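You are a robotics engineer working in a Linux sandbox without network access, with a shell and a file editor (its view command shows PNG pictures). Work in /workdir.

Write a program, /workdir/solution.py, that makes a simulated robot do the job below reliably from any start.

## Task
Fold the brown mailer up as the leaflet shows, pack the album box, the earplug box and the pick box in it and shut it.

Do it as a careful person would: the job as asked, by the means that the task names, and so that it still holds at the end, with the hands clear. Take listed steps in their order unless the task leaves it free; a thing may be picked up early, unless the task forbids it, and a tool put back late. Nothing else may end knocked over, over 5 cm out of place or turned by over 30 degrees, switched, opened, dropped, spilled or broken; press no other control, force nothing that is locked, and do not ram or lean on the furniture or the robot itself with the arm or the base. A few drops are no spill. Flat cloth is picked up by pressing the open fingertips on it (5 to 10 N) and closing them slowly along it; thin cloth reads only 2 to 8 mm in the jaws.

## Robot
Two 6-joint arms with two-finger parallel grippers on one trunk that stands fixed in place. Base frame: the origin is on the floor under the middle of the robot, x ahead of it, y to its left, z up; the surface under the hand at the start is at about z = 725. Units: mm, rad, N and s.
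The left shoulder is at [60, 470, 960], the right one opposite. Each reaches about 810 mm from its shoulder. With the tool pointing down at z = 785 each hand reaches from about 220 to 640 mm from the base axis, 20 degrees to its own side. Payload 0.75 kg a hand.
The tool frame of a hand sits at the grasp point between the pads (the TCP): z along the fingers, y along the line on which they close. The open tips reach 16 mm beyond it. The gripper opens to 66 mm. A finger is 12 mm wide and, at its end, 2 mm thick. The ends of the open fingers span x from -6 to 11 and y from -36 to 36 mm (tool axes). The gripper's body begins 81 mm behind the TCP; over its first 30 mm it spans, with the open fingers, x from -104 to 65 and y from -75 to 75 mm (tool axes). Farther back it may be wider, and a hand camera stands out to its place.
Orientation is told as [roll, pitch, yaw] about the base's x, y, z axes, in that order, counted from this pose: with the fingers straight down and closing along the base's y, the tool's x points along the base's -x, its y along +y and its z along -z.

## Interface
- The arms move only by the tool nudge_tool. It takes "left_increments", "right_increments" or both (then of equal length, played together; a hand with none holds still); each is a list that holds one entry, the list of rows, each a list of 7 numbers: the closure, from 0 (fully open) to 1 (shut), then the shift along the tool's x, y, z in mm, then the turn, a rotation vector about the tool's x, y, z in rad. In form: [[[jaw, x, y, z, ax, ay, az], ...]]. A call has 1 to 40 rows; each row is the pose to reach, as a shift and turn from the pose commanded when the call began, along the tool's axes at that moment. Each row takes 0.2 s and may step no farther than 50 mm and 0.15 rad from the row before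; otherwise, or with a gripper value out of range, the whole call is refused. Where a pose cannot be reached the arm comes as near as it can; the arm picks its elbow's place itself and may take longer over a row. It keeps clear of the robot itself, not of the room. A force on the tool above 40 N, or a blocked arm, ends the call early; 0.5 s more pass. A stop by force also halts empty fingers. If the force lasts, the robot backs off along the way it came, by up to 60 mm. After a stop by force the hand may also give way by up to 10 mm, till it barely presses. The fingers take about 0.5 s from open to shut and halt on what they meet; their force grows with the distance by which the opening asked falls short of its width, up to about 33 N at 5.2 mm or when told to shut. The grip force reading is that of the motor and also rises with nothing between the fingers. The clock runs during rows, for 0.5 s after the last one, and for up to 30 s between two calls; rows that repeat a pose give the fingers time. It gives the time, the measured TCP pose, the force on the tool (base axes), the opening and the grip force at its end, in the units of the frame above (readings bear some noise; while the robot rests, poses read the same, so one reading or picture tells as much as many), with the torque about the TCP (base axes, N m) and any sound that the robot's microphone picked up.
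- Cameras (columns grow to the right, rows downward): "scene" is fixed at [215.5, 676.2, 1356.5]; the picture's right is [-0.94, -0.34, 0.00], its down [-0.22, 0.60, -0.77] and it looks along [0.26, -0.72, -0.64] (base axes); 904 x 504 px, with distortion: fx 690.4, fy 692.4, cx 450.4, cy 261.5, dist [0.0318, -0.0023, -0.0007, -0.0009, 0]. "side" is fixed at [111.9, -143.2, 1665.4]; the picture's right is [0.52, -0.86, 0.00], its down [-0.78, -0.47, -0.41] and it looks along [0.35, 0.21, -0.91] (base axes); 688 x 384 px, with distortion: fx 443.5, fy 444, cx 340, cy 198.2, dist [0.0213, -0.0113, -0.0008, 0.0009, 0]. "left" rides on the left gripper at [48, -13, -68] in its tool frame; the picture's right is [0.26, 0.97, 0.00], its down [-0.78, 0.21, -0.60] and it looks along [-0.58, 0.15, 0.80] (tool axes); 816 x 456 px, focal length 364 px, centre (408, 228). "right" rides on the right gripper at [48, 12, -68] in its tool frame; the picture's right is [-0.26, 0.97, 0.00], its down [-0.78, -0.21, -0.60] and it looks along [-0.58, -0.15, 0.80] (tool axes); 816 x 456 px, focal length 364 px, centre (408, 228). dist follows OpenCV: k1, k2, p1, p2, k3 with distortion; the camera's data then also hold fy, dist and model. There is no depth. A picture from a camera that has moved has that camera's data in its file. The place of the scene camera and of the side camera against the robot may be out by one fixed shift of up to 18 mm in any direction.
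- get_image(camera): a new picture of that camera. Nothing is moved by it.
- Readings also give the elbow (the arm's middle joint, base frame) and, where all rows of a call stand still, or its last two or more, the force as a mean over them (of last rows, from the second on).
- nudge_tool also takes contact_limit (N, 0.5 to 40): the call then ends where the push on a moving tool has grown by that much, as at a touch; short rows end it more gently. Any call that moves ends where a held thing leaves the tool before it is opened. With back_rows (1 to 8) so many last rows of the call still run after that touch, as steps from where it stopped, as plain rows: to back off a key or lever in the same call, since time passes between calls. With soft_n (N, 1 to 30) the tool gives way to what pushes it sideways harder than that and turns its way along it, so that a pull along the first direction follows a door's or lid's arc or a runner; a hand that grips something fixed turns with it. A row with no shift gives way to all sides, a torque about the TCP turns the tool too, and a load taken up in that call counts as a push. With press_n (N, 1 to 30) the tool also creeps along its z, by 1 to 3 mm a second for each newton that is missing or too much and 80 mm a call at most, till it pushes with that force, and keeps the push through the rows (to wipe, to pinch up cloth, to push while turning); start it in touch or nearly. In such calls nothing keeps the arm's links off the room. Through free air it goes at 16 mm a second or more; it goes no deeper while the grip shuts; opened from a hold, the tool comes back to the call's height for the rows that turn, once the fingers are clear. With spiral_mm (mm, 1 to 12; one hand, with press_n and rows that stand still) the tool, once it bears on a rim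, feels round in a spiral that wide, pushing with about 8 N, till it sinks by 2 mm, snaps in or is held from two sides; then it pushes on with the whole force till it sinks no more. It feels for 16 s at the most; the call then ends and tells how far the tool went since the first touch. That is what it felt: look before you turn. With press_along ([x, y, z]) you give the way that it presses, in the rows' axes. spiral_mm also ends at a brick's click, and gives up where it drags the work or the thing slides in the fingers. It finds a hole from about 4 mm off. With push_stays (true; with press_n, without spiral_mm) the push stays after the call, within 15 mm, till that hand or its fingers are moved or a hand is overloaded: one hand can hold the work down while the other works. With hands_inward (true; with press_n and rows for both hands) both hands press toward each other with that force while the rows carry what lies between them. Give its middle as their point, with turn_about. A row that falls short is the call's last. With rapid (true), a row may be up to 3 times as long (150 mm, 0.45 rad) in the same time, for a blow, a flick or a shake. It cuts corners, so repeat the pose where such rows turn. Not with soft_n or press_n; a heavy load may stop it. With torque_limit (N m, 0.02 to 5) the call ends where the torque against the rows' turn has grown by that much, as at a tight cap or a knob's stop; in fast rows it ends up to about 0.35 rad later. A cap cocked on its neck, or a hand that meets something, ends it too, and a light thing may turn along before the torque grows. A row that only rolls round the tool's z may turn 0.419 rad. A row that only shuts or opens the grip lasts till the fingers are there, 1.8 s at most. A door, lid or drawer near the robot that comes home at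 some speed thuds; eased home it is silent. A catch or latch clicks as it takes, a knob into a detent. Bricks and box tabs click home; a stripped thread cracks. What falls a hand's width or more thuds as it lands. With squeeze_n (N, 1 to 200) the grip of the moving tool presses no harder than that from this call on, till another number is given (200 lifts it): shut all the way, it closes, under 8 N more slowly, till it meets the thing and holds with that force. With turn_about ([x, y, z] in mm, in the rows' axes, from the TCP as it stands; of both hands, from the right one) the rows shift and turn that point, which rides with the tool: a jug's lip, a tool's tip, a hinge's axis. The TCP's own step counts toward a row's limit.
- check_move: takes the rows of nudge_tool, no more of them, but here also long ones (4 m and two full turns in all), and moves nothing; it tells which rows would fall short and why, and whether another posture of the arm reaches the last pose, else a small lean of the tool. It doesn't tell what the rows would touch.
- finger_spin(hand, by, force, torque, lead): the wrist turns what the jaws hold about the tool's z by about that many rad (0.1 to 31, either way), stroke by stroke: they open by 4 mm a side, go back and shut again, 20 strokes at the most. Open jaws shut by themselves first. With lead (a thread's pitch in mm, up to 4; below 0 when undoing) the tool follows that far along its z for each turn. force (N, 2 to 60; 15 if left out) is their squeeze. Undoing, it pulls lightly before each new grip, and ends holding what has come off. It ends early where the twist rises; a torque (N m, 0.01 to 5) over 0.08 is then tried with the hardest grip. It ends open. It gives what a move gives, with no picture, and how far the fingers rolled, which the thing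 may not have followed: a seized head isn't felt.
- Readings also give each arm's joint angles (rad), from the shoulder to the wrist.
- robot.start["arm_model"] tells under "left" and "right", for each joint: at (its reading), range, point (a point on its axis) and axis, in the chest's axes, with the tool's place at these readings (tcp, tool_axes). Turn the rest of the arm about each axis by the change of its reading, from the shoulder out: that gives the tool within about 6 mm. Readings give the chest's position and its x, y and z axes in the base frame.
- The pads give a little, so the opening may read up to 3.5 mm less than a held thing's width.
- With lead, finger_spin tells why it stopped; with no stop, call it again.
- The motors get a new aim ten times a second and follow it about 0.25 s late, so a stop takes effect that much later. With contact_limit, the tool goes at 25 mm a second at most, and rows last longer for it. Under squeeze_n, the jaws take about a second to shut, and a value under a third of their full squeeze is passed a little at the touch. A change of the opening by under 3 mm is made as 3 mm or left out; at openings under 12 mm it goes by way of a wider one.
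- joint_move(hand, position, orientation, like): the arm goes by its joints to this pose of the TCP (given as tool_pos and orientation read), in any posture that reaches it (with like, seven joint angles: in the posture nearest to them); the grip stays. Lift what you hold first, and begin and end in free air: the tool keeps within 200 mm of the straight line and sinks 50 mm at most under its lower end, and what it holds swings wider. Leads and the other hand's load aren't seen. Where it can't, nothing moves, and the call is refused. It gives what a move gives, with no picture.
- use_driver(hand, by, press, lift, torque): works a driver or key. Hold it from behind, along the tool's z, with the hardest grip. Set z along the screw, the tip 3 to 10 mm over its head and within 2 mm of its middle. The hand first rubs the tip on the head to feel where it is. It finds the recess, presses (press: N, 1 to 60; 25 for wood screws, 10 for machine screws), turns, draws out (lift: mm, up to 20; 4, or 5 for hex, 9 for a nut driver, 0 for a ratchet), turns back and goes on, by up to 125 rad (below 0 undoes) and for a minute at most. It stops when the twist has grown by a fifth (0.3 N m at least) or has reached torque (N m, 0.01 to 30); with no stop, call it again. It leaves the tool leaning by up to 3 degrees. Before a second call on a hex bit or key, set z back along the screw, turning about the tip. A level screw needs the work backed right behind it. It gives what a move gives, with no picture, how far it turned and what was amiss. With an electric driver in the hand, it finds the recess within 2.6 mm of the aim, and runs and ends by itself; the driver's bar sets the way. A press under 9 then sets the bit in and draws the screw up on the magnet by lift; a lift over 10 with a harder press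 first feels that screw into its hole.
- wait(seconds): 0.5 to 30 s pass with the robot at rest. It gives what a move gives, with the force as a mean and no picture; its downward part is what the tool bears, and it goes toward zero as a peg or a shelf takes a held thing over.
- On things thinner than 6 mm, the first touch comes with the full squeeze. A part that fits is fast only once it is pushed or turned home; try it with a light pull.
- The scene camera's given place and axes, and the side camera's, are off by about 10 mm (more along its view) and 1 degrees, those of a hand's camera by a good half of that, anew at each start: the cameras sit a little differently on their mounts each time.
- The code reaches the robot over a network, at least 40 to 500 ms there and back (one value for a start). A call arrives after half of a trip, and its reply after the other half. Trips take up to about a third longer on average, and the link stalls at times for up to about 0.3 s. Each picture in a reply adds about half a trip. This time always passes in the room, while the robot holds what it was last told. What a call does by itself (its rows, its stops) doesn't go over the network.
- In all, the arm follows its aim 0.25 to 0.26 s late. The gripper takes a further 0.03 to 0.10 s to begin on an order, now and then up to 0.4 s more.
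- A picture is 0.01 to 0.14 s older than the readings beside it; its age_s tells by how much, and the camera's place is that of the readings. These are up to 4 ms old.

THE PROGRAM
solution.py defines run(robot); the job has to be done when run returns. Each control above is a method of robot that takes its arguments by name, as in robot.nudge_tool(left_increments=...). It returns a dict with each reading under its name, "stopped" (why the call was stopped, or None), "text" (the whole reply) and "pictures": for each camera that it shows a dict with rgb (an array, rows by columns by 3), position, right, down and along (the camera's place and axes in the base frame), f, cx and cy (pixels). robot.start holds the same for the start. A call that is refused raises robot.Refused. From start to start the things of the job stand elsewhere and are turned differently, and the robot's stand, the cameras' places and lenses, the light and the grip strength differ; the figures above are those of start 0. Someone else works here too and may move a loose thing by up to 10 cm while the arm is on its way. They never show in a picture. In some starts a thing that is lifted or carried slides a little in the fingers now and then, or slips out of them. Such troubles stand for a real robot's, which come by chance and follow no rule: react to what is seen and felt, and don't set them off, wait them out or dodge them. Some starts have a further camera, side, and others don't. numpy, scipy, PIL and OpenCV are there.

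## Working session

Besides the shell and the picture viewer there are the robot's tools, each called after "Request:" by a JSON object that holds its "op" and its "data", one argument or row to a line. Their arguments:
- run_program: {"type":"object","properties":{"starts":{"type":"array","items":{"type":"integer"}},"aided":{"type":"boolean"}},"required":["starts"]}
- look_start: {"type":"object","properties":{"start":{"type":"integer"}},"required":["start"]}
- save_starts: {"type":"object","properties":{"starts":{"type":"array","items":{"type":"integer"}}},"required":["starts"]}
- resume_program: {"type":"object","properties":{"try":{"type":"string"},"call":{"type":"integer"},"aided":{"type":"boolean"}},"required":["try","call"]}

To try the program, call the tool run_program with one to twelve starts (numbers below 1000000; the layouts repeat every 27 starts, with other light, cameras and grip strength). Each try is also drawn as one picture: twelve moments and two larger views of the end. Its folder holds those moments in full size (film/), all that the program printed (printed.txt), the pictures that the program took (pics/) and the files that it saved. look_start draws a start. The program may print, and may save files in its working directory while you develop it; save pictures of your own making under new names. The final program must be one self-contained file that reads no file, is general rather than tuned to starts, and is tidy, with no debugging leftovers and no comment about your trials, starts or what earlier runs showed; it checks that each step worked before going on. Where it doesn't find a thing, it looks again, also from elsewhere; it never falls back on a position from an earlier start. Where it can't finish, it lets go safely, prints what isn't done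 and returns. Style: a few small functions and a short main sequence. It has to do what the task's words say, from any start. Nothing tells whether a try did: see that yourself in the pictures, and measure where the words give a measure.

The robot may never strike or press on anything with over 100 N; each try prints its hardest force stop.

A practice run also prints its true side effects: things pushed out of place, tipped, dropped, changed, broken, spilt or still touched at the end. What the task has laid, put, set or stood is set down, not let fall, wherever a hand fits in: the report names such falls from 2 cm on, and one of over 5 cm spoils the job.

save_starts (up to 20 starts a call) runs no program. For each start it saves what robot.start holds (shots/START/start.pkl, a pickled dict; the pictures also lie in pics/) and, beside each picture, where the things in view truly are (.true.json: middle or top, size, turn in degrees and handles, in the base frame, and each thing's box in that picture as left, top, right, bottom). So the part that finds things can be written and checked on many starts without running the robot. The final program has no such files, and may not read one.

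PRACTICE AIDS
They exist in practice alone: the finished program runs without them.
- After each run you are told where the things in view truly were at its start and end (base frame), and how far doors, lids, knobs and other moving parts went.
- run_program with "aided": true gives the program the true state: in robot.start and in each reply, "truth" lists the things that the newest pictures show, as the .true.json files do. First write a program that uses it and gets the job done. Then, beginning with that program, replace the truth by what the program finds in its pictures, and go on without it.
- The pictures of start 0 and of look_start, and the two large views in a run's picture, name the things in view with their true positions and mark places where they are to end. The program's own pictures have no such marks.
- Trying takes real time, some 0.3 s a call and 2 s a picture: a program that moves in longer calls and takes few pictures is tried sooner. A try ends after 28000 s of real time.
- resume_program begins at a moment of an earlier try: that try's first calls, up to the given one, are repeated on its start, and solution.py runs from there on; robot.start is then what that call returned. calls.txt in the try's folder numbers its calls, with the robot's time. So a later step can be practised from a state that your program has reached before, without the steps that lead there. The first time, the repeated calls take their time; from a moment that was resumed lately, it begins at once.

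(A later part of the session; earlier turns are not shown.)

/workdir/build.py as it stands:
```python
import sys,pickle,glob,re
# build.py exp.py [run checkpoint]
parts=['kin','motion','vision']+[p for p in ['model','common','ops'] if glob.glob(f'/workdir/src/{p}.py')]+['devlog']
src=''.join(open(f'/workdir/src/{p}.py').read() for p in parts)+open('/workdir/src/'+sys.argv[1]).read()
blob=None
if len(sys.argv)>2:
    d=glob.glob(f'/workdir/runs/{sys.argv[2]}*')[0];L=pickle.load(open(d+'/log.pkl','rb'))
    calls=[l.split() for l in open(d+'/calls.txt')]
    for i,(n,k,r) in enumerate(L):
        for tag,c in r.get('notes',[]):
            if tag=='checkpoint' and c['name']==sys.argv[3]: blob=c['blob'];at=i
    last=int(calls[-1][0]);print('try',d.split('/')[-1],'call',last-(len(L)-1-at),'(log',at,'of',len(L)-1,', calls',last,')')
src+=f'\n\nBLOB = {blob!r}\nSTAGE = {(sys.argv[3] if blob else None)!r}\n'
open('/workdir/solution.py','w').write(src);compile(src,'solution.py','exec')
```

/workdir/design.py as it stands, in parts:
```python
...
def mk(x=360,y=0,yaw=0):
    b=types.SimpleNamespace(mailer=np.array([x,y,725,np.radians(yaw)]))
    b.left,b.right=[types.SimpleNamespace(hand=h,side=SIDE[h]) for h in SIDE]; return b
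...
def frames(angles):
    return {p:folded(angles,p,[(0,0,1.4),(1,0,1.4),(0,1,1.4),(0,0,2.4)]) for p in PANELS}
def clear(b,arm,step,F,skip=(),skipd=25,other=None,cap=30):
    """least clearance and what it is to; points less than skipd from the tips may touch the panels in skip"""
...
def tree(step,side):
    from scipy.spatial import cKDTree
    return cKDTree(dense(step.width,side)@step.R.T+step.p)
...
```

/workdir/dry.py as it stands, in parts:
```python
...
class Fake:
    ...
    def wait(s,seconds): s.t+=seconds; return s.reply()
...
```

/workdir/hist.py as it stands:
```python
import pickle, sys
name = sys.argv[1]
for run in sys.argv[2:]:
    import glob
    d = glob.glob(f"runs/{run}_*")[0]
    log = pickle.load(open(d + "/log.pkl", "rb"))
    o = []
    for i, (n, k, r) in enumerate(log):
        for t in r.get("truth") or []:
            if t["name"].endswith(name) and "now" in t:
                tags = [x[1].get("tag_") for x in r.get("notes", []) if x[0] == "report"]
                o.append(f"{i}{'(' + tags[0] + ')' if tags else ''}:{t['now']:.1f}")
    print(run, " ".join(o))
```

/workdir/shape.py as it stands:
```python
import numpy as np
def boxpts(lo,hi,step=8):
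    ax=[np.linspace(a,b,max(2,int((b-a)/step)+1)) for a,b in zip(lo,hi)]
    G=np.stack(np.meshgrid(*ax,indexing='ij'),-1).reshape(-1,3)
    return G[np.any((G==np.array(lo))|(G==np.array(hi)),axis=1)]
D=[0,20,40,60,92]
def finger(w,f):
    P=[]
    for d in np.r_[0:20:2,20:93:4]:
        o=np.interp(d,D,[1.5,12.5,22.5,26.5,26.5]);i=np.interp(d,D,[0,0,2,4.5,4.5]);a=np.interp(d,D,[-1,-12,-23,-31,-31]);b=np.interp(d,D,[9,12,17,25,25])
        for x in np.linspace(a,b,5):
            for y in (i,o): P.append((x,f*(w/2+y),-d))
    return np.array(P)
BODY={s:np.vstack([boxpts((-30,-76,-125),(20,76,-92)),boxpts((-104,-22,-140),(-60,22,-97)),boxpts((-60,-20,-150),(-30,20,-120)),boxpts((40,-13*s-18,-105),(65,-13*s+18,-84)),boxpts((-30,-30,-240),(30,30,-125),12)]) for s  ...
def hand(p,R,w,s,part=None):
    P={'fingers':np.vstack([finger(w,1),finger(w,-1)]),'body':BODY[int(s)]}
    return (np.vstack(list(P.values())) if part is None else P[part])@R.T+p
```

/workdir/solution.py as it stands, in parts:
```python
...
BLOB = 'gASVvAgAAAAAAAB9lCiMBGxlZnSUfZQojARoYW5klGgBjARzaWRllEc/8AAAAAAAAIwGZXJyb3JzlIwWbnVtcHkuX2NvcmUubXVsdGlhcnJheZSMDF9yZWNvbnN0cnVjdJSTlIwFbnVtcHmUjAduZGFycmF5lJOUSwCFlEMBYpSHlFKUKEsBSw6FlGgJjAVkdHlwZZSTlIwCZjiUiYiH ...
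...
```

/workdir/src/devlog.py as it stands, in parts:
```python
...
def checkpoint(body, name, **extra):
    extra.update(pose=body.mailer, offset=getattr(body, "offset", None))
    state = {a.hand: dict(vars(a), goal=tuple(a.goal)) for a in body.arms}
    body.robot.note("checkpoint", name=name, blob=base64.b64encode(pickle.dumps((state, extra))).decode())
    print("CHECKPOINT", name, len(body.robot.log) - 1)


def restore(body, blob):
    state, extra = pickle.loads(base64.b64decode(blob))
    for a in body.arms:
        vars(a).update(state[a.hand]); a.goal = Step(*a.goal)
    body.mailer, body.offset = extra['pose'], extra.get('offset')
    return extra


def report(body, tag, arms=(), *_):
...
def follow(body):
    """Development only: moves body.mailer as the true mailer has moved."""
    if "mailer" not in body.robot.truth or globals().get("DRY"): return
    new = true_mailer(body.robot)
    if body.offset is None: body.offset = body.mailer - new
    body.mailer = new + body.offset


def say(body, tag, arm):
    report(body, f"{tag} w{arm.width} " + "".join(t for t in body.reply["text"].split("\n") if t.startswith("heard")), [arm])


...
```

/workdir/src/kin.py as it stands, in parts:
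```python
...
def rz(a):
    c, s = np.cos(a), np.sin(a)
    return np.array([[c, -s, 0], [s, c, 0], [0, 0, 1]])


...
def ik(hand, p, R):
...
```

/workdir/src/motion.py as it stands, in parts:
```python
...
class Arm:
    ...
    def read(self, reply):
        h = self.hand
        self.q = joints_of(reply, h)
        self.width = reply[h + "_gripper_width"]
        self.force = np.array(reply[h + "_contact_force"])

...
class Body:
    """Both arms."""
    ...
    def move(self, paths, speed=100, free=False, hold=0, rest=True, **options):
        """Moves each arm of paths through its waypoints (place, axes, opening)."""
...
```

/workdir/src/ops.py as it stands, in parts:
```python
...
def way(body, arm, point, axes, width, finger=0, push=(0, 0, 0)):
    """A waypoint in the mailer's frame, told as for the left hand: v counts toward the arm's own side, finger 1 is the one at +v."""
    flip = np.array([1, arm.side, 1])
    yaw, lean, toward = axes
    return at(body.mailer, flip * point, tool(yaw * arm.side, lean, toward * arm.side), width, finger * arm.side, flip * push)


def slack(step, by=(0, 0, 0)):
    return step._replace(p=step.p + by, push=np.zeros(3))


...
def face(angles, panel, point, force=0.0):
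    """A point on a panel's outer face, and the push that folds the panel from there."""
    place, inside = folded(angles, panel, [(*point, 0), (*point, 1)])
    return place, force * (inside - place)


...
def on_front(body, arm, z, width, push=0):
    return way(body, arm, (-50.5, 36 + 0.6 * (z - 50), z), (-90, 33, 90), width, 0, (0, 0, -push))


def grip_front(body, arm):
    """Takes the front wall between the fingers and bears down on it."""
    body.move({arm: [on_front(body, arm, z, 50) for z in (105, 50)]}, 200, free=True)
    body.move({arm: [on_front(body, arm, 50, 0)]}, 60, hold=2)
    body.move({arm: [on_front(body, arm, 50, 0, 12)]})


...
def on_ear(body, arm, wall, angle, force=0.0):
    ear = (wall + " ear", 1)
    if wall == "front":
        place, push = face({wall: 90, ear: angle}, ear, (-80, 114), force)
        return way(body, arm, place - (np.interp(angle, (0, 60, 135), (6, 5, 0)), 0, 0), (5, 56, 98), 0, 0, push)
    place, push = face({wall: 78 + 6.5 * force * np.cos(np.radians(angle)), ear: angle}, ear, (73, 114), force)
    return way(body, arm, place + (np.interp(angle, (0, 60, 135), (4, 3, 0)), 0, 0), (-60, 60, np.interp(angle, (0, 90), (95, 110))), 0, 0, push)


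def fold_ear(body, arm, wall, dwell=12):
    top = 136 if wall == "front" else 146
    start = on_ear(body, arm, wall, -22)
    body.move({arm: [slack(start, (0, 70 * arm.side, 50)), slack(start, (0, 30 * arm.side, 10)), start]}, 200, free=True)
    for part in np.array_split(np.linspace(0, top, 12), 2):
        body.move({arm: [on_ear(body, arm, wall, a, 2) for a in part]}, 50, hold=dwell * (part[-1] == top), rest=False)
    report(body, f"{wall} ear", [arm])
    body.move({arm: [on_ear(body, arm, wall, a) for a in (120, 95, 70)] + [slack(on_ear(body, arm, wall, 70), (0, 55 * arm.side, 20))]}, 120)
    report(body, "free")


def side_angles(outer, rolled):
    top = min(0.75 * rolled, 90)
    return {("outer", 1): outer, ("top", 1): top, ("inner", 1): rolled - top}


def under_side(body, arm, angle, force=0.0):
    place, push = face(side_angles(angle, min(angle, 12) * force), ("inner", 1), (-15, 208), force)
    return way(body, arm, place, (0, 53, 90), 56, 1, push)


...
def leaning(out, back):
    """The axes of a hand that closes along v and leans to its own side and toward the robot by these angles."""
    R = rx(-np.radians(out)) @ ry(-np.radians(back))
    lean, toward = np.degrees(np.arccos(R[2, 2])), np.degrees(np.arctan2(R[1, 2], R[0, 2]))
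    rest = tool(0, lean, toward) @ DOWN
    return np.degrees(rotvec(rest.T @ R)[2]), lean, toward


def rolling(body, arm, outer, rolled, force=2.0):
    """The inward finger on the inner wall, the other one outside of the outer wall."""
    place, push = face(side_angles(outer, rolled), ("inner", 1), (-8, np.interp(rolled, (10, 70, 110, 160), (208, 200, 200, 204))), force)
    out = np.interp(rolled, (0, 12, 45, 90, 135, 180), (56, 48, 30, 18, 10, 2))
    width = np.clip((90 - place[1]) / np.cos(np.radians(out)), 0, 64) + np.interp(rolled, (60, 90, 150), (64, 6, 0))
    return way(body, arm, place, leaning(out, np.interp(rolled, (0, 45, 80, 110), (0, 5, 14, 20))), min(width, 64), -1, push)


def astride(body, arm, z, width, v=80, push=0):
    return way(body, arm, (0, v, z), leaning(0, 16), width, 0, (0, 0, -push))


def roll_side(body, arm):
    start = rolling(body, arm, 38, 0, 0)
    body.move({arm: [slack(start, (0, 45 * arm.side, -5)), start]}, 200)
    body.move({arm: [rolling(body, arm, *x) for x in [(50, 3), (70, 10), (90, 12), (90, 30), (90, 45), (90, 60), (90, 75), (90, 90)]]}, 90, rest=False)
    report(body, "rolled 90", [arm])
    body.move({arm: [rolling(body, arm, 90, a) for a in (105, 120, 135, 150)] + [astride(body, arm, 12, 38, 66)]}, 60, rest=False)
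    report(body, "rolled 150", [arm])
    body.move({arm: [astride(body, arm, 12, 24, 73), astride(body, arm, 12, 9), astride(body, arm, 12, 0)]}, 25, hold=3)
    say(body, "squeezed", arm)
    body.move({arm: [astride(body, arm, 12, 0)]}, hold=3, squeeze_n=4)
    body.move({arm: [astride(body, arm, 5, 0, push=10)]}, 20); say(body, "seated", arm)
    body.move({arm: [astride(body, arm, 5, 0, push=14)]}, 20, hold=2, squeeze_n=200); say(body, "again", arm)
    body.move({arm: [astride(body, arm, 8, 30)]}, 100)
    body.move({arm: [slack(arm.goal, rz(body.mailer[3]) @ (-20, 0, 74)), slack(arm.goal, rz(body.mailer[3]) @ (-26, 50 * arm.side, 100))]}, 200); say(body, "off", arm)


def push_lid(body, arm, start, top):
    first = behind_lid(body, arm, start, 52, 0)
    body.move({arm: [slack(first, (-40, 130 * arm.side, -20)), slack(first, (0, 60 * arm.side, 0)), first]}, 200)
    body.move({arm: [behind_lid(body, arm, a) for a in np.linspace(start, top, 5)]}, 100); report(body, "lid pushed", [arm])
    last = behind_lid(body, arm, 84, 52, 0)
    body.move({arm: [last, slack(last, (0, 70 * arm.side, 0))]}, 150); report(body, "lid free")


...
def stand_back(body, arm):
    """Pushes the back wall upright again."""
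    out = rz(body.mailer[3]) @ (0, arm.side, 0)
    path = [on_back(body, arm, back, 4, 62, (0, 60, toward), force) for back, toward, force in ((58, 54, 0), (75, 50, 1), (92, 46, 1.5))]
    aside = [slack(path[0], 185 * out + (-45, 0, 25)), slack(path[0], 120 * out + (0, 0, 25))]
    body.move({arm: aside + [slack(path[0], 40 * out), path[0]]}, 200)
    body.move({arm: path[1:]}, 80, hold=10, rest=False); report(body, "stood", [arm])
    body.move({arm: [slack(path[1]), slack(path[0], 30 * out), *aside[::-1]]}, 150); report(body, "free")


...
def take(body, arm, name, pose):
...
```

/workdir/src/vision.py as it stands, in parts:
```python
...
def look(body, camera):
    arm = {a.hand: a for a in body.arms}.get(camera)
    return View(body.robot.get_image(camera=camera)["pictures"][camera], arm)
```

Request:
{"op": "resume_program", "data": {
  "try": "030_start21",
  "call": 155,
  "aided": true
}}

```text
start 21: the program ran to its end; ended at 650 s after 68 calls; force stops 0; side effects: none; picture: runs/032_start21/film.png
truly, at the start (base frame, mm): brown mailer middle [347.0, 9.0, 726.0], turned -91.0 degrees; album box middle [275.0, 307.0, 733.0], turned 87.0 degrees; brown mailer inside top [351.0, 9.0, 728.0], turned -91.0 degrees; earplug box middle [574.0, -264.0, 733.0], turned 62.0 degrees; pick box middle [545.0, 206.0, 733.0], turned 86.0 degrees; brown mailer right outer wall middle [345.0, -110.0, 726.0], turned to -0.0 degrees (shut 90.0, open 0.0); brown mailer right wall top middle [344.0, -149.0, 726.0], turned to -0.0 degrees (shut 90.0, open 0.0); brown mailer right front ear middle [262.0, -90.0, 726.0], turned to -0.0 degrees (shut 90.0, open 0.0); brown mailer right back ear middle [428.0, -94.0, 726.0], turned to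 0.0 degrees (shut 90.0, open 0.0); brown mailer right inner wall middle [343.0, -187.0, 726.0], turned to -0.0 degrees (shut 90.0, open 0.0); brown mailer front wall middle [263.0, 11.0, 726.0], turned to 0.0 degrees (shut 90.0, open 0.0); brown mailer back wall middle [432.0, 7.0, 726.0], turned to -0.0 degrees (shut 90.0, open 0.0); brown mailer right lid wing middle [511.0, -93.0, 726.0], turned to 0.0 degrees (shut 90.0, open 0.0); brown mailer left inner wall middle [352.0, 205.0, 726.0], turned to -0.0 degrees (shut 90.0, open 0.0); brown mailer lid middle [515.0, 5.0, 726.0], turned to -0.0 degrees (shut 90.0, open 0.0); brown mailer left wall top middle [351.0, 167.0, 726.0], turned to -0.0 degrees (shut 90.0, open 0.0)
truly, at the end (base frame, mm): brown mailer middle [363.0, -15.0, 726.0], turned -93.0 degrees; album box middle [275.0, 307.0, 733.0], turned 87.0 degrees; brown mailer inside top [367.0, -15.0, 728.0], turned -93.0 degrees; earplug box middle [574.0, -264.0, 733.0], turned 62.0 degrees; pick box middle [545.0, 206.0, 733.0], turned 86.0 degrees; brown mailer left inner wall middle [368.0, 80.0, 802.0], turned to 65.8 degrees (shut 90.0, open 0.0); brown mailer left wall top middle [370.0, 113.0, 785.0], turned to 40.9 degrees (shut 90.0, open 0.0); brown mailer left outer wall middle [369.0, 90.0, 754.0], turned to 51.0 degrees (shut 90.0, open 0.0); brown mailer left front ear middle [337.0, 68.0, 762.0], turned to 86.9 degrees (shut 90.0, open 0.0); brown mailer left lid wing middle [440.0, 79.0, 842.0], turned to -0.3 degrees (shut 90.0, open 0.0); brown mailer left back ear middle [403.0, 65.0, 764.0], turned to 83.6 degrees (shut 90.0, open 0.0); brown mailer right wall top middle [355.0, -152.0, 777.0], turned to 44.0 degrees (shut 90.0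, open 0.0); brown mailer right inner wall middle [357.0, -122.0, 797.0], turned to 65.3 degrees (shut 90.0, open 0.0); brown mailer right lid wing middle [429.0, -117.0, 842.0], turned to 0.0 degrees (shut 90.0, open 0.0); brown mailer right outer wall middle [357.0, -125.0, 750.0], turned to 41.6 degrees (shut 90.0, open 0.0); brown mailer front wall middle [311.0, -12.0, 762.0], turned to 85.6 degrees (shut 90.0, open 0.0)
truly, parts that move: brown mailer right outer wall turns from 90 (shut) to 0 (open) degrees: -0 at the start, -0 to 90.1 on the way, 41.6 at the end; brown mailer right wall top turns from 90 (shut) to 0 (open) degrees: -0 at the start, -0 to 81.7 on the way, 44 at the end; brown mailer right front ear turns from 90 (shut) to 0 (open) degrees: -0 at the start, -10.4 to 154 on the way, 86.6 at the end; brown mailer right back ear turns from 90 (shut) to 0 (open) degrees: 0 at the start, -17.8 to 152.5 on the way, 84.4 at the end; brown mailer right inner wall turns from 90 (shut) to 0 (open) degrees: -0 at the start, -0.1 to 111.7 on the way, 65.3 at the end; brown mailer front wall turns from 90 (shut) to 0 (open) degrees: 0 at the start, 0 to 92.5 on the way, 85.6 at the end; brown mailer back wall turns from 90 (shut) to 0 (open) degrees: -0 at the start, -0 to 144.5 on the way, 77.2 at the end; brown mailer right lid wing turns from 90 (shut) to 0 (open) degrees: 0 at the start, 0 to 0.1 on the way, 0 at the end
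 ear: l(40,52,32) e(0,-0,0) | M366,1,-3 back=62 front=90 Lbe=149 Lfe=87 Ltop=4 lid=7 Rbe=-5 Rfe=-10
8 free: | M366,1,-3 back=62 front=90 Lbe=84 Lfe=87 Ltop=4 Rbe=-5 Rfe=-10
15 swapped: | M364,2,-3 back=65 front=89 Lbe=84 Lfe=87 Ltop=4 lid=7 Rfe=-10
18 front ear: r(-28,-53,34) e(-3,4,1) | M365,4,-2 back=65 front=89 Lbe=84 Lfe=87 Rbe=-5 Rfe=154
19 free: | M365,4,-2 back=65 front=89 Lbe=84 Lfe=87 Rbe=-5 Rfe=87
22 back ear: r(39,-52,32) e(-0,0,1) | M365,5,-2 back=63 front=90 Lbe=84 Lfe=87 lid=7 Rbe=139 Rfe=87
23 free: | M365,5,-2 back=63 front=90 Lbe=84 Lfe=87 Rbe=78 Rfe=87
CHECKPOINT ears 24
30 side: | M364,1,-3 back=64 front=91 Lbe=84 Lfe=87 Ltop=4 lid=7 Rfe=87 Rout=42
32 stood: r(44,-61,86) e(-3,1,2) | M364,1,-3 t2 back=93 front=92 Lbe=84 Lfe=87 lid=6 Rbe=87 Rfe=87 Rout=37
33 free: | M364,1,-3 back=84 front=91 Lbe=84 Lfe=87 Ltop=4 lid=6 Rfe=87
CHECKPOINT raised 33
35 rolled 90: r(-9,-66,66) e(-1,1,-2) | M364,1,-3 back=79 front=91 Lbe=84 Lfe=87 lid=6 Rin=13 Rtop=79
36 rolled 150: r(1,-70,12) e(1,-4,-0) | M364,1,-3 back=79 front=91 Lbe=84 Lfe=87 Rbe=90 Rin=75 Rtop=82
37 squeezed w8.3 : r(4,-82,12) e(4,-2,0) | M366,2,-2 back=78 front=91 Lbe=84 Lfe=87 Rin=112 Rtop=68
39 seated w8.3 : r(3,-83,11) e(3,-3,6) | M365,1,-3 back=78 front=91 Lbe=84 Lfe=87 Rin=111 Rtop=69
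40 again w8.3 : r(3,-83,9) e(3,-3,5) | M365,1,-2 back=78 front=91 Lbe=84 Lfe=87 Rin=110 Rtop=71
42 off w29.0 : r(-26,-130,107) e(0,0,-1) | M365,1,-3 back=78 front=90 Lbe=83 Lfe=87 Rbe=78 Rfe=87 Rin=65 Rout=51 Rtop=44
CHECKPOINT right 42
48 swapped: | M363,-5,-3 back=80 front=91 Lbe=83 Lfe=87 lid=6 Rbe=84 Rfe=87 Rin=65 Rout=51 Rtop=38
55 side: | M363,-8,-3 back=79 front=92 Lfe=87 Ltop=4 lid=6 Rbe=84 Rfe=88 Rin=65 Rout=49 Rtop=39
57 rolled 90: l(-8,66,67) e(0,-1,-0) | M363,-7,-3 front=92 Lin=21 Ltop=70 Rbe=84 Rfe=88 Rin=65 Rout=49
58 rolled 150: l(1,67,12) e(1,1,0) | M363,-7,-3 back=77 front=91 Lin=81 Ltop=76 Rbe=84 Rfe=87 Rin=65 Rout=49
59 squeezed w8.3 : l(3,80,11) e(3,0,-1) | M365,-7,-3 back=77 front=91 Lin=112 Ltop=68 Rbe=84 Rfe=87 Rin=65 Rout=49
61 seated w8.3 : l(2,80,11) e(2,0,6) | M364,-7,-3 back=77 front=91 Lin=112 Ltop=68 Rbe=84 Rfe=87 Rin=65 Rout=49
62 again w8.3 : l(2,81,9) e(2,1,4) | M364,-7,-3 back=77 front=91 Lin=111 Ltop=69 Rbe=84 Rfe=87 Rin=65 Rout=49
64 off w28.9 : l(-26,126,110) e(0,-4,2) | M364,-6,-3 back=77 front=91 Lfe=87 Lin=66 Lout=51 Ltop=41 Rbe=84 Rfe=87 Rin=65 Rout=49
67 tray: | M363,-15,-3 front=86 Lbe=84 Lfe=87 Lin=66 Lout=51 Ltop=41 Rin=65 Rout=42 Rtop=44
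CHECKPOINT tray 68
```

```bash
cd /workdir && cat > d1.py <<'EOF'
from design import *
b=mk(364); L,R=b.left,b.right
def show(tag,step,side):
    out=[]
    for back in (78,84,90):
        F=frames({'front':90,'back':back,'lid':6}); F={k:v for k,v in F.items() if k in ('lid','tuck','back',('wing',1))}
        c,k=clear(b,L,step,F); out.append(f'{c:.0f}{k}')
    print(tag,out)
for a in (10,30,49,70,88): show(f'side {a}',under_side(b,L,a,1),1)
for x in [(38,0),(50, 3), (70, 10), (90, 12), (90, 30), (90, 45), (90, 60), (90, 75), (90, 90),(90,105),(90,120),(90,135),(90,150)]: show(f'roll {x}',rolling(b,L,*x),1)
show('astride',astride(b,L,12,38,66),1); show('astride',astride(b,L,12,8),1); show('astride',astride(b,L,5,8),1)
EOF
python3 d1.py
```

```text
side 10 ['34table', '34table', '34table']
side 30 ['62straight', '62straight', '50Lwing']
side 49 ['59straight', '59straight', '46Lwing']
side 70 ['54straight', '54straight', '33Lwing']
side 88 ['50straight', '50straight', '17tuck']
roll (38, 0) ['26table', '26table', '26table']
roll (50, 3) ['49table', '49table', '49table']
roll (70, 10) ['53straight', '53straight', '28Lwing']
roll (90, 12) ['45Lwing', '43Lwing', '21Lwing']
roll (90, 30) ['35straight', '35straight', '15tuck']
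roll (90, 45) ['33straight', '33straight', '15tuck']
roll (90, 60) ['28straight', '28straight', '20tuck']
roll (90, 75) ['25tuck', '23tuck', '22tuck']
roll (90, 90) ['16tuck', '14tuck', '12tuck']
roll (90, 105) ['16tuck', '10tuck', '8tuck']
roll (90, 120) ['14tuck', '5tuck', '3lid']
roll (90, 135) ['13tuck', '1tuck', '-1lid']
roll (90, 150) ['12lid', '-1lid', '-2lid']
astride ['-8lid', '-8lid', '-8lid']
astride ['-5Lwing', '-7Lwing', '-7Lwing']
astride ['-7Lwing', '-8Lwing', '-8Lwing']
```

```bash
cd /workdir && cat > src/exp15.py <<'EOF'


def main(robot):
    body = Body(robot); L, R = body.arms
    restore(body, BLOB); follow(body)
    grip_front(body, L); follow(body)
    out = rz(body.mailer[3]) @ (0, -1, 0)
    def on(back, force):
        place, push = face({"back": back}, "back", (108, 55), force)
        return way(body, R, place, (0, 60, 52), 0, 0, push)
    s = on(58, 0)
    body.move({R: [slack(s, 185 * out + (-45, 0, 45)), slack(s, 120 * out + (0, 0, 25)), slack(s, 40 * out), s]}, 200)
    for back, force in ((76, 2), (80, 4), (84, 6), (88, 8), (91, 10)):
        body.move({R: [on(back, force)]}, 40, hold=2, rest=False); say(body, f"push {force}", R); print(R.force)
    body.move({R: [on(70, 0), s, slack(s, 120 * out + (0, 0, 25))]}, 100); say(body, "free", R)
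    look(body, "scene")
    checkpoint(body, "forced")
EOF
python3 build.py exp15.py 028 box && python3 dry.py
```

```text
try 028_start21 call 243 (log 41 of 41 , calls 243 )
[0.5 1.1 0.3]
[0.5 1.1 0.3]
[0.5 1.1 0.3]
[0.5 1.1 0.3]
[0.5 1.1 0.3]

time 27 calls 10
```

Request:
{"op": "resume_program", "data": {
  "try": "028_start21",
  "call": 243,
  "aided": true
}}

```text
start 21: the program ran to its end; ended at 696 s after 11 calls; force stops 0; side effects: mailer front is still touched; picture: runs/033_start21/film.png
truly, at the start (base frame, mm): brown mailer middle [347.0, 9.0, 726.0], turned -91.0 degrees; album box middle [275.0, 307.0, 733.0], turned 87.0 degrees; brown mailer inside top [351.0, 9.0, 728.0], turned -91.0 degrees; earplug box middle [574.0, -264.0, 733.0], turned 62.0 degrees; pick box middle [545.0, 206.0, 733.0], turned 86.0 degrees; brown mailer right outer wall middle [345.0, -110.0, 726.0], turned to -0.0 degrees (shut 90.0, open 0.0); brown mailer right wall top middle [344.0, -149.0, 726.0], turned to -0.0 degrees (shut 90.0, open 0.0); brown mailer right front ear middle [262.0, -90.0, 726.0], turned to -0.0 degrees (shut 90.0, open 0.0); brown mailer right back ear middle [428.0, -94.0, 726.0], turned to 0.0 degrees (shut 90.0, open 0.0); brown mailer right inner wall middle [343.0, -187.0, 726.0], turned to -0.0 degrees (shut 90.0, open 0.0); brown mailer front wall middle [263.0, 11.0, 726.0], turned to 0.0 degrees (shut 90.0, open 0.0); brown mailer back wall middle [432.0, 7.0, 726.0], turned to -0.0 degrees (shut 90.0, open 0.0); brown mailer right lid wing middle [511.0, -93.0, 726.0], turned to 0.0 degrees (shut 90.0, open 0.0); brown mailer left inner wall middle [352.0, 205.0, 726.0], turned to -0.0 degrees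 (shut 90.0, open 0.0); brown mailer lid middle [515.0, 5.0, 726.0], turned to -0.0 degrees (shut 90.0, open 0.0); brown mailer left wall top middle [351.0, 167.0, 726.0], turned to -0.0 degrees (shut 90.0, open 0.0)
truly, at the end (base frame, mm): brown mailer middle [348.0, -4.0, 727.0], turned -96.0 degrees; album box middle [275.0, 307.0, 733.0], turned 87.0 degrees; earplug box middle [574.0, -264.0, 733.0], turned 62.0 degrees; pick box middle [545.0, 206.0, 733.0], turned 86.0 degrees; brown mailer front wall middle [299.0, 1.0, 762.0], turned to 90.8 degrees (shut 90.0, open 0.0); brown mailer left front ear middle [329.0, 79.0, 760.0], turned to 89.4 degrees (shut 90.0, open 0.0); brown mailer left wall top middle [355.0, 76.0, 798.0], turned to 85.5 degrees (shut 90.0, open 0.0); brown mailer left inner wall middle [355.0, 72.0, 764.0], turned to 93.9 degrees (shut 90.0, open 0.0); brown mailer left outer wall middle [356.0, 79.0, 762.0], turned to 89.6 degrees (shut 90.0, open 0.0); brown mailer left back ear middle [393.0, 72.0, 766.0], turned to 89.6 degrees (shut 90.0, open 0.0); brown mailer right lid wing middle [404.0, -108.0, 842.0], turned to 0.1 degrees (shut 90.0, open 0.0); brown mailer back wall middle [406.0, -10.0, 761.0], turned to 73.8 degrees (shut 90.0, open 0.0); brown mailer right back ear middle [377.0, -87.0, 766.0], turned to 89.4 degrees (shut 90.0, open 0.0); brown mailer right inner wall middle [340.0, -80.0, 764.0], turned to 99.7 degrees (shut 90.0, open 0.0); brown mailer right wall top middle [339.0, -84.0, 798.0], turned to 79.6 degrees (shut 90.0, open 0.0); brown mailer lid middle [413.0, -10.0, 843.0], turned to 19.1 degrees (shut 90.0, open 0.0)
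truly, parts that move: brown mailer right outer wall turns from 90 (shut) to 0 (open) degrees: -0 at the start, -0 to 90 on the way, 89.7 at the end; brown mailer right wall top turns from 90 (shut) to 0 (open) degrees: -0 at the start, -0 to 90.3 on the way, 79.6 at the end; brown mailer right front ear turns from 90 (shut) to 0 (open) degrees: -0 at the start, -10.2 to 149.8 on the way, 89.4 at the end; brown mailer right back ear turns from 90 (shut) to 0 (open) degrees: 0 at the start, -1.1 to 142.5 on the way, 89.4 at the end; brown mailer right inner wall turns from 90 (shut) to 0 (open) degrees: -0 at the start, -0 to 109 on the way, 99.7 at the end; brown mailer front wall turns from 90 (shut) to 0 (open) degrees: 0 at the start, 0 to 91.1 on the way, 90.8 at the end; brown mailer back wall turns from 90 (shut) to 0 (open) degrees: -0 at the start, -0 to 74.2 on the way, 73.8 at the end; brown mailer right lid wing turns from 90 (shut) to 0 (open) degrees: 0 at the start, 0 to 0.1 on the way, 0.1 at the end
5 push 2 w0.0 : r(67,-56,59) e(2,-1,1) | M353,-3,-5 t2 back=74 front=91 Lin=94 lid=19 Rin=100 Rtop=80
[11.4  4.  -5.7]
6 push 4 w0.0 : r(61,-55,59) e(0,-0,0) | M351,-5,-7 t2 back=74 front=91 Lin=94 lid=19 Rin=100 Rtop=80
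[11.2  3.  -5.8]
7 push 6 w0.0 : r(52,-54,60) e(-4,1,0) | M345,-8,-10 t4 back=74 front=91 Lin=94 lid=19 Rin=100 Rtop=80
[13.7  2.9 -6.8]
8 push 8 w0.0 : r(44,-54,58) e(-8,1,-2) | M341,-11,-13 t5 back=74 front=91 Lin=94 lid=19 Rin=100 Rtop=80
[15.2  0.9 -6.9]
9 push 10 w0.0 : r(39,-53,57) e(-10,2,-3) | M338,-14,-15 t6 back=74 front=91 Lin=94 lid=19 Rin=100 Rtop=80
[15.9  0.9 -5.5]
10 free w0.0 : r(81,-175,75) e(-1,-0,-0) | M348,-4,-6 back=74 front=91 Lin=94 Rin=100 Rtop=80
CHECKPOINT forced 11
```

```bash
cd /workdir && cat > src/exp16.py <<'EOF'


def on_wall(body, arm, wall, angle, r, v, axes, force):
    place, push = face({wall: angle}, wall, (49 + r if wall == "back" else -49 - r, v), force)
    return way(body, arm, place, axes, 0, 0, push)


BACK = [(58, 82, 62, (0, 60, 54), 0), (75, 82, 62, (0, 60, 50), 1), (105, 62, 50, (0, 55, 42), 2), (122, 60, 30, (0, 45, 35), 3), (135, 60, 20, (0, 35, 30), 4),
        (145, 60, 20, (0, 30, 30), 7), (155, 60, 20, (0, 28, 30), 11), (165, 60, 20, (0, 26, 30), 15)]
FRONT = [(35, 52, 45, (0, 45, 100), 0), (70, 52, 45, (0, 42, 105), 1), (100, 55, 35, (0, 38, 125), 2.5), (122, 58, 25, (0, 36, 145), 3), (135, 58, 20, (0, 36, 155), 4),
         (145, 58, 20, (0, 38, 160), 7), (155, 58, 20, (0, 40, 160), 11), (165, 58, 20, (0, 40, 160), 15)]


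def main(robot):
    body = Body(robot); L, R = body.arms
    restore(body, BLOB); follow(body)
    out = rz(body.mailer[3]) @ (0, -1, 0)
    for wall, table in (("back", BACK), ("front", FRONT)):
        path = [on_wall(body, R, wall, *x) for x in table]
        body.move({R: [slack(path[0], 110 * out + (0, 0, 45)), slack(path[0], 40 * out + (0, 0, 10)), path[0]]}, 200)
        body.move({R: path[1:5]}, 80, rest=False); report(body, "135", [R])
        for step in path[5:]:
            body.move({R: [step]}, 40, hold=3, rest=False); report(body, "more", [R])
        body.take(robot.wait(seconds=3)); report(body, "dwell"); print(R.force)
        look(body, "scene")
        back = [slack(step) for step in path[:0:-1]]
        body.move({R: back + [slack(back[-1], 110 * out + (0, 0, 45))]}, 120); report(body, "free")
        if wall == "back":
            body.move({R: [slack(R.goal, (-70, -50, 10))]}, 200)
    checkpoint(body, "walls")
EOF
cat > d1.py <<'EOF'
from design import *
exec(open('src/exp16.py').read())
b=mk(366); L,R=b.left,b.right
T=tree(way(b,L,(0,144,3),(-90,38,90),50),1)
for wall,tab in (('back',BACK),('front',FRONT)):
    o=[]
    for x in tab:
        ang={'front':80,'back':92,'lid':-5}; ang[wall]=x[0]
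        if wall=='back': ang['lid']=np.interp(x[0],(146,165),(0,-40))
        c,k=clear(b,R,on_wall(b,R,wall,*x),frames(ang),(wall,),15,T); o.append(f'{x[0]}:{c:.0f}{k}')
    print(wall,*o)
EOF
python3 d1.py; python3 build.py exp16.py 030 walls && python3 dry.py
```

```text
back 58:-6Rwing 75:-4Rwing 105:1lid 122:4lid 135:4lid 145:4lid 155:4lid 165:5lid
front 35:-5front 70:-4front 100:-4straight 122:5front 135:10front 145:13front 155:11front 165:9front
try 030_start21 call 150 (log 9 of 23 , calls 164 )
[0.5 1.1 0.3]
[0.5 1.1 0.3]

time 49 calls 15
!! right j1 1:4 2:5
!! right wrist straight 10:2 15:2
!! right j5 15:-3
```

```bash
cd /workdir && python3 - <<'EOF'
s=open('src/exp16.py').read()
a=s.index('FRONT = '); b=s.index('def main')
s=s[:a]+'''FRONT = [(35, 52, 45, (0, 40, 85), 0), (70, 52, 45, (0, 30, 90), 1), (100, 55, 35, (0, 22, 130), 2.5), (122, 58, 25, (0, 28, 165), 3), (135, 58, 20, (0, 32, 170), 4),
         (145, 58, 20, (0, 35, 175), 7), (155, 58, 20, (0, 37, 175), 11), (165, 58, 20, (0, 38, 175), 15)]


'''+s[b:]
s=s.replace('; print(R.force)','')
open('src/exp16.py','w').write(s)
EOF
python3 d1.py; python3 build.py exp16.py 030 walls && python3 dry.py
```

```text
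back 58:-6Rwing 75:-4Rwing 105:1lid 122:4lid 135:4lid 145:4lid 155:4lid 165:5lid
front 35:-4front 70:-3front 100:-1front 122:9front 135:12front 145:15front 155:14front 165:11front
try 030_start21 call 150 (log 9 of 23 , calls 164 )

time 50 calls 15
!! right j1 1:4 2:5
```

Request:
{"op": "resume_program", "data": {
  "try": "030_start21",
  "call": 150,
  "aided": true
}}

```text
start 21: the program ran to its end; ended at 480 s after 17 calls; force stops 0; side effects: mailer left side is still touched; picture: runs/034_start21/film.png
truly, at the start (base frame, mm): brown mailer middle [347.0, 9.0, 726.0], turned -91.0 degrees; album box middle [275.0, 307.0, 733.0], turned 87.0 degrees; brown mailer inside top [351.0, 9.0, 728.0], turned -91.0 degrees; earplug box middle [574.0, -264.0, 733.0], turned 62.0 degrees; pick box middle [545.0, 206.0, 733.0], turned 86.0 degrees; brown mailer right outer wall middle [345.0, -110.0, 726.0], turned to -0.0 degrees (shut 90.0, open 0.0); brown mailer right wall top middle [344.0, -149.0, 726.0], turned to -0.0 degrees (shut 90.0, open 0.0); brown mailer right front ear middle [262.0, -90.0, 726.0], turned to -0.0 degrees (shut 90.0, open 0.0); brown mailer right back ear middle [428.0, -94.0, 726.0], turned to 0.0 degrees (shut 90.0, open 0.0); brown mailer right inner wall middle [343.0, -187.0, 726.0], turned to -0.0 degrees (shut 90.0, open 0.0); brown mailer front wall middle [263.0, 11.0, 726.0], turned to 0.0 degrees (shut 90.0, open 0.0); brown mailer back wall middle [432.0, 7.0, 726.0], turned to -0.0 degrees (shut 90.0, open 0.0); brown mailer right lid wing middle [511.0, -93.0, 726.0], turned to 0.0 degrees (shut 90.0, open 0.0); brown mailer left inner wall middle [352.0, 205.0, 726.0], turned to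 -0.0 degrees (shut 90.0, open 0.0); brown mailer lid middle [515.0, 5.0, 726.0], turned to -0.0 degrees (shut 90.0, open 0.0); brown mailer left wall top middle [351.0, 167.0, 726.0], turned to -0.0 degrees (shut 90.0, open 0.0)
truly, at the end (base frame, mm): brown mailer middle [374.0, 3.0, 727.0], turned -90.0 degrees; album box middle [275.0, 307.0, 733.0], turned 87.0 degrees; brown mailer inside top [378.0, 3.0, 728.0], turned -90.0 degrees; earplug box middle [574.0, -264.0, 733.0], turned 62.0 degrees; pick box middle [545.0, 206.0, 733.0], turned 86.0 degrees; brown mailer left wall top middle [374.0, 161.0, 727.0], turned to 3.7 degrees (shut 90.0, open 0.0); brown mailer left outer wall middle [374.0, 122.0, 726.0], turned to -0.1 degrees (shut 90.0, open 0.0); brown mailer left inner wall middle [374.0, 199.0, 729.0], turned to -0.3 degrees (shut 90.0, open 0.0); brown mailer left front ear middle [315.0, 99.0, 762.0], turned to -40.8 degrees (shut 90.0, open 0.0); brown mailer left back ear middle [437.0, 102.0, 760.0], turned to -31.9 degrees (shut 90.0, open 0.0); brown mailer right front ear middle [315.0, -93.0, 762.0], turned to -40.8 degrees (shut 90.0, open 0.0); brown mailer left lid wing middle [427.0, 101.0, 844.0], turned to -0.4 degrees (shut 90.0, open 0.0); brown mailer right wall top middle [375.0, -155.0, 727.0], turned to 0.2 degrees (shut 90.0, open 0.0); brown mailer right inner wall middle [375.0, -193.0, 728.0], turned to -0.0 degrees (shut 90.0, open 0.0); brown mailer right outer wall middle [375.0, -116.0, 727.0], turned to 0.7 degrees (shut 90.0, open 0.0); brown mailer right lid wing middle [428.0, -95.0, 844.0], turned to -0.9 degrees (shut 90.0, open 0.0)
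truly, parts that move: brown mailer right outer wall turns from 90 (shut) to 0 (open) degrees: -0 at the start, -0 to 0.7 on the way, 0.7 at the end; brown mailer right wall top turns from 90 (shut) to 0 (open) degrees: -0 at the start, -0 to 1 on the way, 0.2 at the end; brown mailer right front ear turns from 90 (shut) to 0 (open) degrees: -0 at the start, -76.8 to -0 on the way, -40.8 at the end; brown mailer right back ear turns from 90 (shut) to 0 (open) degrees: 0 at the start, -66.3 to 0.1 on the way, -31.9 at the end; brown mailer right inner wall turns from 90 (shut) to 0 (open) degrees: -0 at the start, -0.1 to 0.1 on the way, -0 at the end; brown mailer front wall turns from 90 (shut) to 0 (open) degrees: 0 at the start, 0 to 162.5 on the way, 162.5 at the end; brown mailer back wall turns from 90 (shut) to 0 (open) degrees: -0 at the start, -0 to 159.2 on the way, 86.4 at the end; brown mailer right lid wing turns from 90 (shut) to 0 (open) degrees: 0 at the start, -0.9 to 0.1 on the way, -0.9 at the end
2 135: r(5,-20,45) e(-2,-0,0) | M367,2,-2 back=138 front=72 Lbe=-5 Lfe=-4 Ltop=4 lid=7 Rbe=-6
3 more: r(0,-20,41) e(-1,0,4) | M366,2,-3 back=144 front=72 Lbe=-17 Lfe=-4 Ltop=4 lid=7 Rbe=-16
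4 more: r(-2,-20,36) e(2,-0,8) | M366,2,-3 back=148 front=72 Lbe=-27 Lfe=-4 Ltop=4 lid=4 Rbe=-26
5 more: r(-5,-20,32) e(4,-0,14) | M366,2,-3 back=152 front=64 Lbe=-38 Lfe=-4 Ltop=4 lid=2 Rbe=-37
6 dwell: | M366,2,-3 back=159 front=51 Lbe=-65 Lfe=-4 Ltop=4 lid=-2 Rbe=-65
8 free: | M366,2,-3 front=68 Lbe=-32 Lfe=-4 Ltop=4 Rbe=-32
11 135: r(-6,-23,41) e(3,-3,-2) | M367,2,-2 back=86 front=140 Lbe=-32 Lfe=-8 Ltop=4 lid=5 Rbe=-32 Rfe=-10
12 more: r(1,-22,36) e(3,-2,0) | M369,2,-2 back=86 front=146 Lbe=-32 Lfe=-21 Ltop=4 lid=5 Rbe=-32 Rfe=-21
13 more: r(9,-21,32) e(6,-1,5) | M374,3,0 back=86 front=150 Lbe=-32 Lfe=-32 Ltop=4 lid=5 Rbe=-32 Rfe=-31
14 more: r(13,-20,26) e(6,-0,8) | M374,3,0 back=86 front=158 Lbe=-32 Lfe=-59 Ltop=4 lid=5 Rbe=-32 Rfe=-59
15 dwell: | M374,3,0 back=86 front=162 Lbe=-32 Lfe=-77 Ltop=4 lid=5 Rbe=-32 Rfe=-77
17 free: | M374,3,0 Lbe=-32 Lfe=-41 Ltop=4 Rfe=-41
CHECKPOINT walls 17
```

```bash
cd /workdir && python3 hist.py "back wall" 034 | cut -c1-400;  python3 hist.py "front wall" 034 | cut -c1-400; python3 - <<'EOF'
import cv2
im=cv2.imread('/workdir/runs/034_start21/film.png'); print(im.shape)
cv2.imwrite('/workdir/pics/a.png',im[620:980,0:640])
EOF
```

```text
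034 1:84.1 2(135):138.2 3(more):143.9 4(more):147.9 5(more):151.5 6(dwell):158.9 7:159.2 9:95.3 10:93.5 11(135):86.4 12(more):86.4 13(more):86.4 14(more):86.4 15(dwell):86.4 16:86.4
034 2(135):72.3 3(more):72.3 4(more):71.8 5(more):64.3 6(dwell):50.7 7:50.3 8(free):67.7 9:67.7 10:85.8 11(135):140.0 12(more):145.7 13(more):150.1 14(more):158.4 15(dwell):162.5 16:162.5
(1000, 1280, 3)
```

View /workdir/pics/a.png

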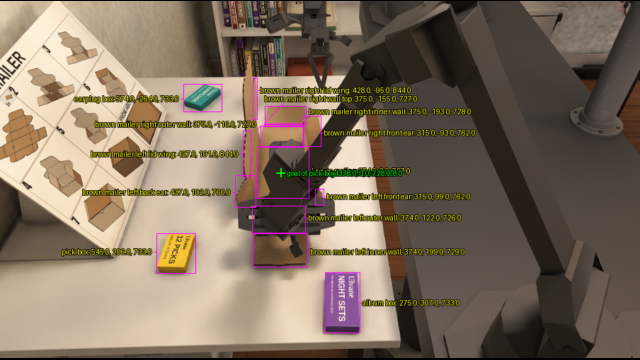

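```bash
cd /workdir && cat > d1.py <<'EOF'
from design import *
b=mk(364); L,R=b.left,b.right
def flip(s,tw=0): return s._replace(R=s.R@rz(np.pi+np.radians(tw)))
def q(s): return np.degrees(ik('left',s.p-16*s.R[:,2],s.R))
for x in [(38,0),(50, 3), (70, 10), (90, 12), (90, 30), (90, 45), (90, 60), (90, 75), (90, 90),(90,105),(90,120),(90,135),(90,150)]:
    print(x,q(flip(rolling(b,L,*x)))[3:].round())
print(q(flip(astride(b,L,12,8)))[3:].round())
for out in (56,45,30,20,10,0):
    print(out,[tuple(q(flip(way(b,L,(0,100,100),leaning(out,back),40)))[3:].round().astype(int).tolist()) for back in (-15,0,10,20,35,45)])
EOF
python3 d1.py
```

```text
(38, 0) [ -93.   53. -114.]
(50, 3) [ -92.   49. -121.]
(70, 10) [ -87.   41. -136.]
(90, 12) [ -85.   36. -144.]
(90, 30) [ -63.   28. -169.]
(90, 45) [-39.  27. 166.]
(90, 60) [-25.  24. 150.]
(90, 75) [ -8.  22. 132.]
(90, 90) [  8.  24. 116.]
(90, 105) [ 19.  24. 105.]
(90, 120) [ 24.  26. 100.]
(90, 135) [ 25.  29. 100.]
(90, 150) [26. 32. 99.]
[ 21.  41. 107.]
56 [(-75, 59, -147), (-94, 45, -132), (-115, 38, -116), (-141, 36, -96), (179, 42, -69), (158, 50, -57)]
45 [(-61, 55, -164), (-76, 37, -153), (-95, 26, -137), (-133, 19, -103), (166, 27, -52), (146, 39, -39)]
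30 [(-41, 56, 172), (-41, 36, 171), (-39, 22, 167), (-24, 7, 148), (113, 16, 5), (115, 31, -2)]
20 [(-29, 61, 158), (-22, 42, 151), (-11, 30, 139), (12, 20, 114), (74, 21, 48), (93, 32, 26)]
10 [(-19, 69, 146), (-9, 52, 138), (2, 41, 127), (20, 34, 108), (56, 32, 70), (76, 38, 47)]
0 [(-11, 78, 138), (0, 63, 130), (10, 54, 121), (23, 47, 108), (49, 43, 81), (66, 46, 63)]
```

```bash
cd /workdir && python3 - <<'EOF'
s=open('src/ops.py').read()
a=s.index('def rolling('); b=s.index('def push_lid')
s=s[:a]+'''def rolling(body, arm, outer, rolled, force=2.0):
    """One finger on the inner wall; the hand twists so that the other one ends outside of the outer wall."""
    spot = np.interp(rolled, (30, 110), (0, 10)), np.interp(rolled, (10, 70, 110, 160), (208, 200, 200, 204))
    place, push = face(side_angles(outer, rolled), ("inner", 1), spot, force)
    out = np.interp(rolled, (0, 12, 45, 90, 135, 180), (56, 48, 30, 18, 10, 2))
    width = np.clip((90 - place[1]) / np.cos(np.radians(out)), 0, 64) + np.interp(rolled, (60, 90, 150), (64, 6, 0))
    yaw, lean, toward = leaning(out, np.interp(rolled, (0, 45, 80, 110), (0, 5, 14, 20)))
    return way(body, arm, place, (yaw - np.interp(rolled, (0, 12, 50), (90, 120, 180)), lean, toward), min(width, 64), 1, push)


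def astride(body, arm, z, width, v=80, push=0):
    return way(body, arm, (10, v, z), (-180, 20, 180), width, 0, (0, 0, -push))


def roll_side(body, arm):
    start = rolling(body, arm, 34, 0, 0)
    body.move({arm: [slack(start, (0, 45 * arm.side, -5)), start]}, 200)
    body.move({arm: [rolling(body, arm, *x) for x in [(50, 3), (70, 10), (90, 12)]]}, 90, rest=False)
    report(body, "rolled 12", [arm])
    body.move({arm: [rolling(body, arm, 90, a) for a in (30, 45, 60, 75, 90)]}, 90, rest=False)
    report(body, "rolled 90", [arm])
    body.move({arm: [rolling(body, arm, 90, a) for a in (105, 120, 135, 150)] + [astride(body, arm, 15, 38, 66)]}, 60, rest=False)
    report(body, "rolled 150", [arm])
    body.move({arm: [astride(body, arm, 15, 24, 73), astride(body, arm, 15, 9), astride(body, arm, 15, 0)]}, 25, hold=3, squeeze_n=9)
    say(body, "squeezed", arm)
    checkpoint(body, "squeezed " + arm.hand)
    body.move({arm: [astride(body, arm, 12, 0, push=12)]}, 20, hold=1); say(body, "seated", arm)
    body.move({arm: [astride(body, arm, 7, 0, push=22)]}, 20, hold=2); say(body, "again", arm)
    body.move({arm: [astride(body, arm, 10, 0)]}, 100)
    body.move({arm: [astride(body, arm, 10, 30)]}, 100, squeeze_n=200)
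    body.move({arm: [slack(arm.goal, rz(body.mailer[3]) @ (-26, 0, 74)), slack(arm.goal, rz(body.mailer[3]) @ (-34, 50 * arm.side, 100))]}, 200); say(body, "off", arm)


'''+s[b:]
s=s.replace('start = on_ear(body, arm, wall, -22)','start = on_ear(body, arm, wall, -58)').replace('np.array_split(np.linspace(0, top, 12), 2)','np.array_split(np.linspace(-40, top, 14), 1)')
s=s.replace("{wall: 78 + 6.5 * force","{wall: 86 + 5.5 * force").replace('top = 136 if wall == "front" else 146','top = 136 if wall == "front" else 142')
s=s.replace("((58, 54, 0), (75, 50, 1), (92, 46, 1.5))","((64, 54, 0), (80, 50, 0.5), (93, 46, 1))")
s=s.replace('''    body.move({arm: [slack(start, (0, 70 * arm.side, 50)), slack(start, (0, 30 * arm.side, 10)), start]}, 200, free=True)''','''    body.move({arm: [slack(start, (0, 100 * arm.side, 50)), slack(start, (0, 45 * arm.side, 10)), start]}, 200, free=True)''')
open('src/ops.py','w').write(s)
EOF
cat > d1.py <<'EOF'
from design import *
b=mk(364); L,R=b.left,b.right
T=tree(on_front(b,R,50,0),-1)
def q(s): return np.degrees(ik('left',s.p-16*s.R[:,2],s.R))
base={'front':90,'back':90,'lid':6,('front ear',1):89,('back ear',1):89}
o=[]
for x in [(34,0),(50, 3), (70, 10), (90, 12), (90, 30), (90, 45), (90, 60), (90, 75), (90, 90),(90,105),(90,120),(90,135),(90,150)]:
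    s=rolling(b,L,*x); F=frames({**base,**side_angles(*x)}); c,k=clear(b,L,s,F,(('inner',1),),25,T); o.append(f'{x}:{c:.0f}{k} q{q(s)[5]:.0f}')
print(*o)
F=frames(base); F={k:v for k,v in F.items() if k in ('lid','tuck','back','front',('wing',1))}
print([clear(b,L,astride(b,L,z,w,v),F,other=T) for z,w,v in ((15,38,66),(15,8,80),(7,8,80),(10,30,80))])
for wall in ('front','back'):
    o=[]
    for e in (-58,-40,-10,30,60,100,140):
        F=frames({'front':90,'back':86,'lid':6,(wall+' ear',1):max(e,-40)}); c,k=clear(b,L,on_ear(b,L,wall,e),F,((wall+' ear',1),) if e>-50 else (),25,T); o.append(f'{e}:{c:.0f}{k}')
    print(wall,*o)
EOF
python3 d1.py
```

```text
(34, 0):6Linner q156 (50, 3):6Linner q154 (70, 10):10Linner q157 (90, 12):15Lwing q154 (90, 30):17lid q159 (90, 45):16tuck q157 (90, 60):15Lwing q151 (90, 75):12Lwing q133 (90, 90):6Lwing q118 (90, 105):-0Lwing q107 (90, 120):-3Lwing q102 (90, 135):-5Lwing q102 (90, 150):-4Lwing q101
[(np.float32(-1.7190001), 'front'), (np.float32(-1.7190001), 'front'), (np.float32(-4.011), 'front'), (np.float32(-3.1515002), 'front')]
front -58:-3Lfrontear -40:8Lfrontear -10:8Lfrontear 30:9Lfrontear 60:13Lfrontear 100:10Lfrontear 140:-3Lfrontear
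back -58:-3Lbackear -40:5Lbackear -10:7Lbackear 30:5Lbackear 60:6Lbackear 100:12Lbackear 140:2Lwing
```

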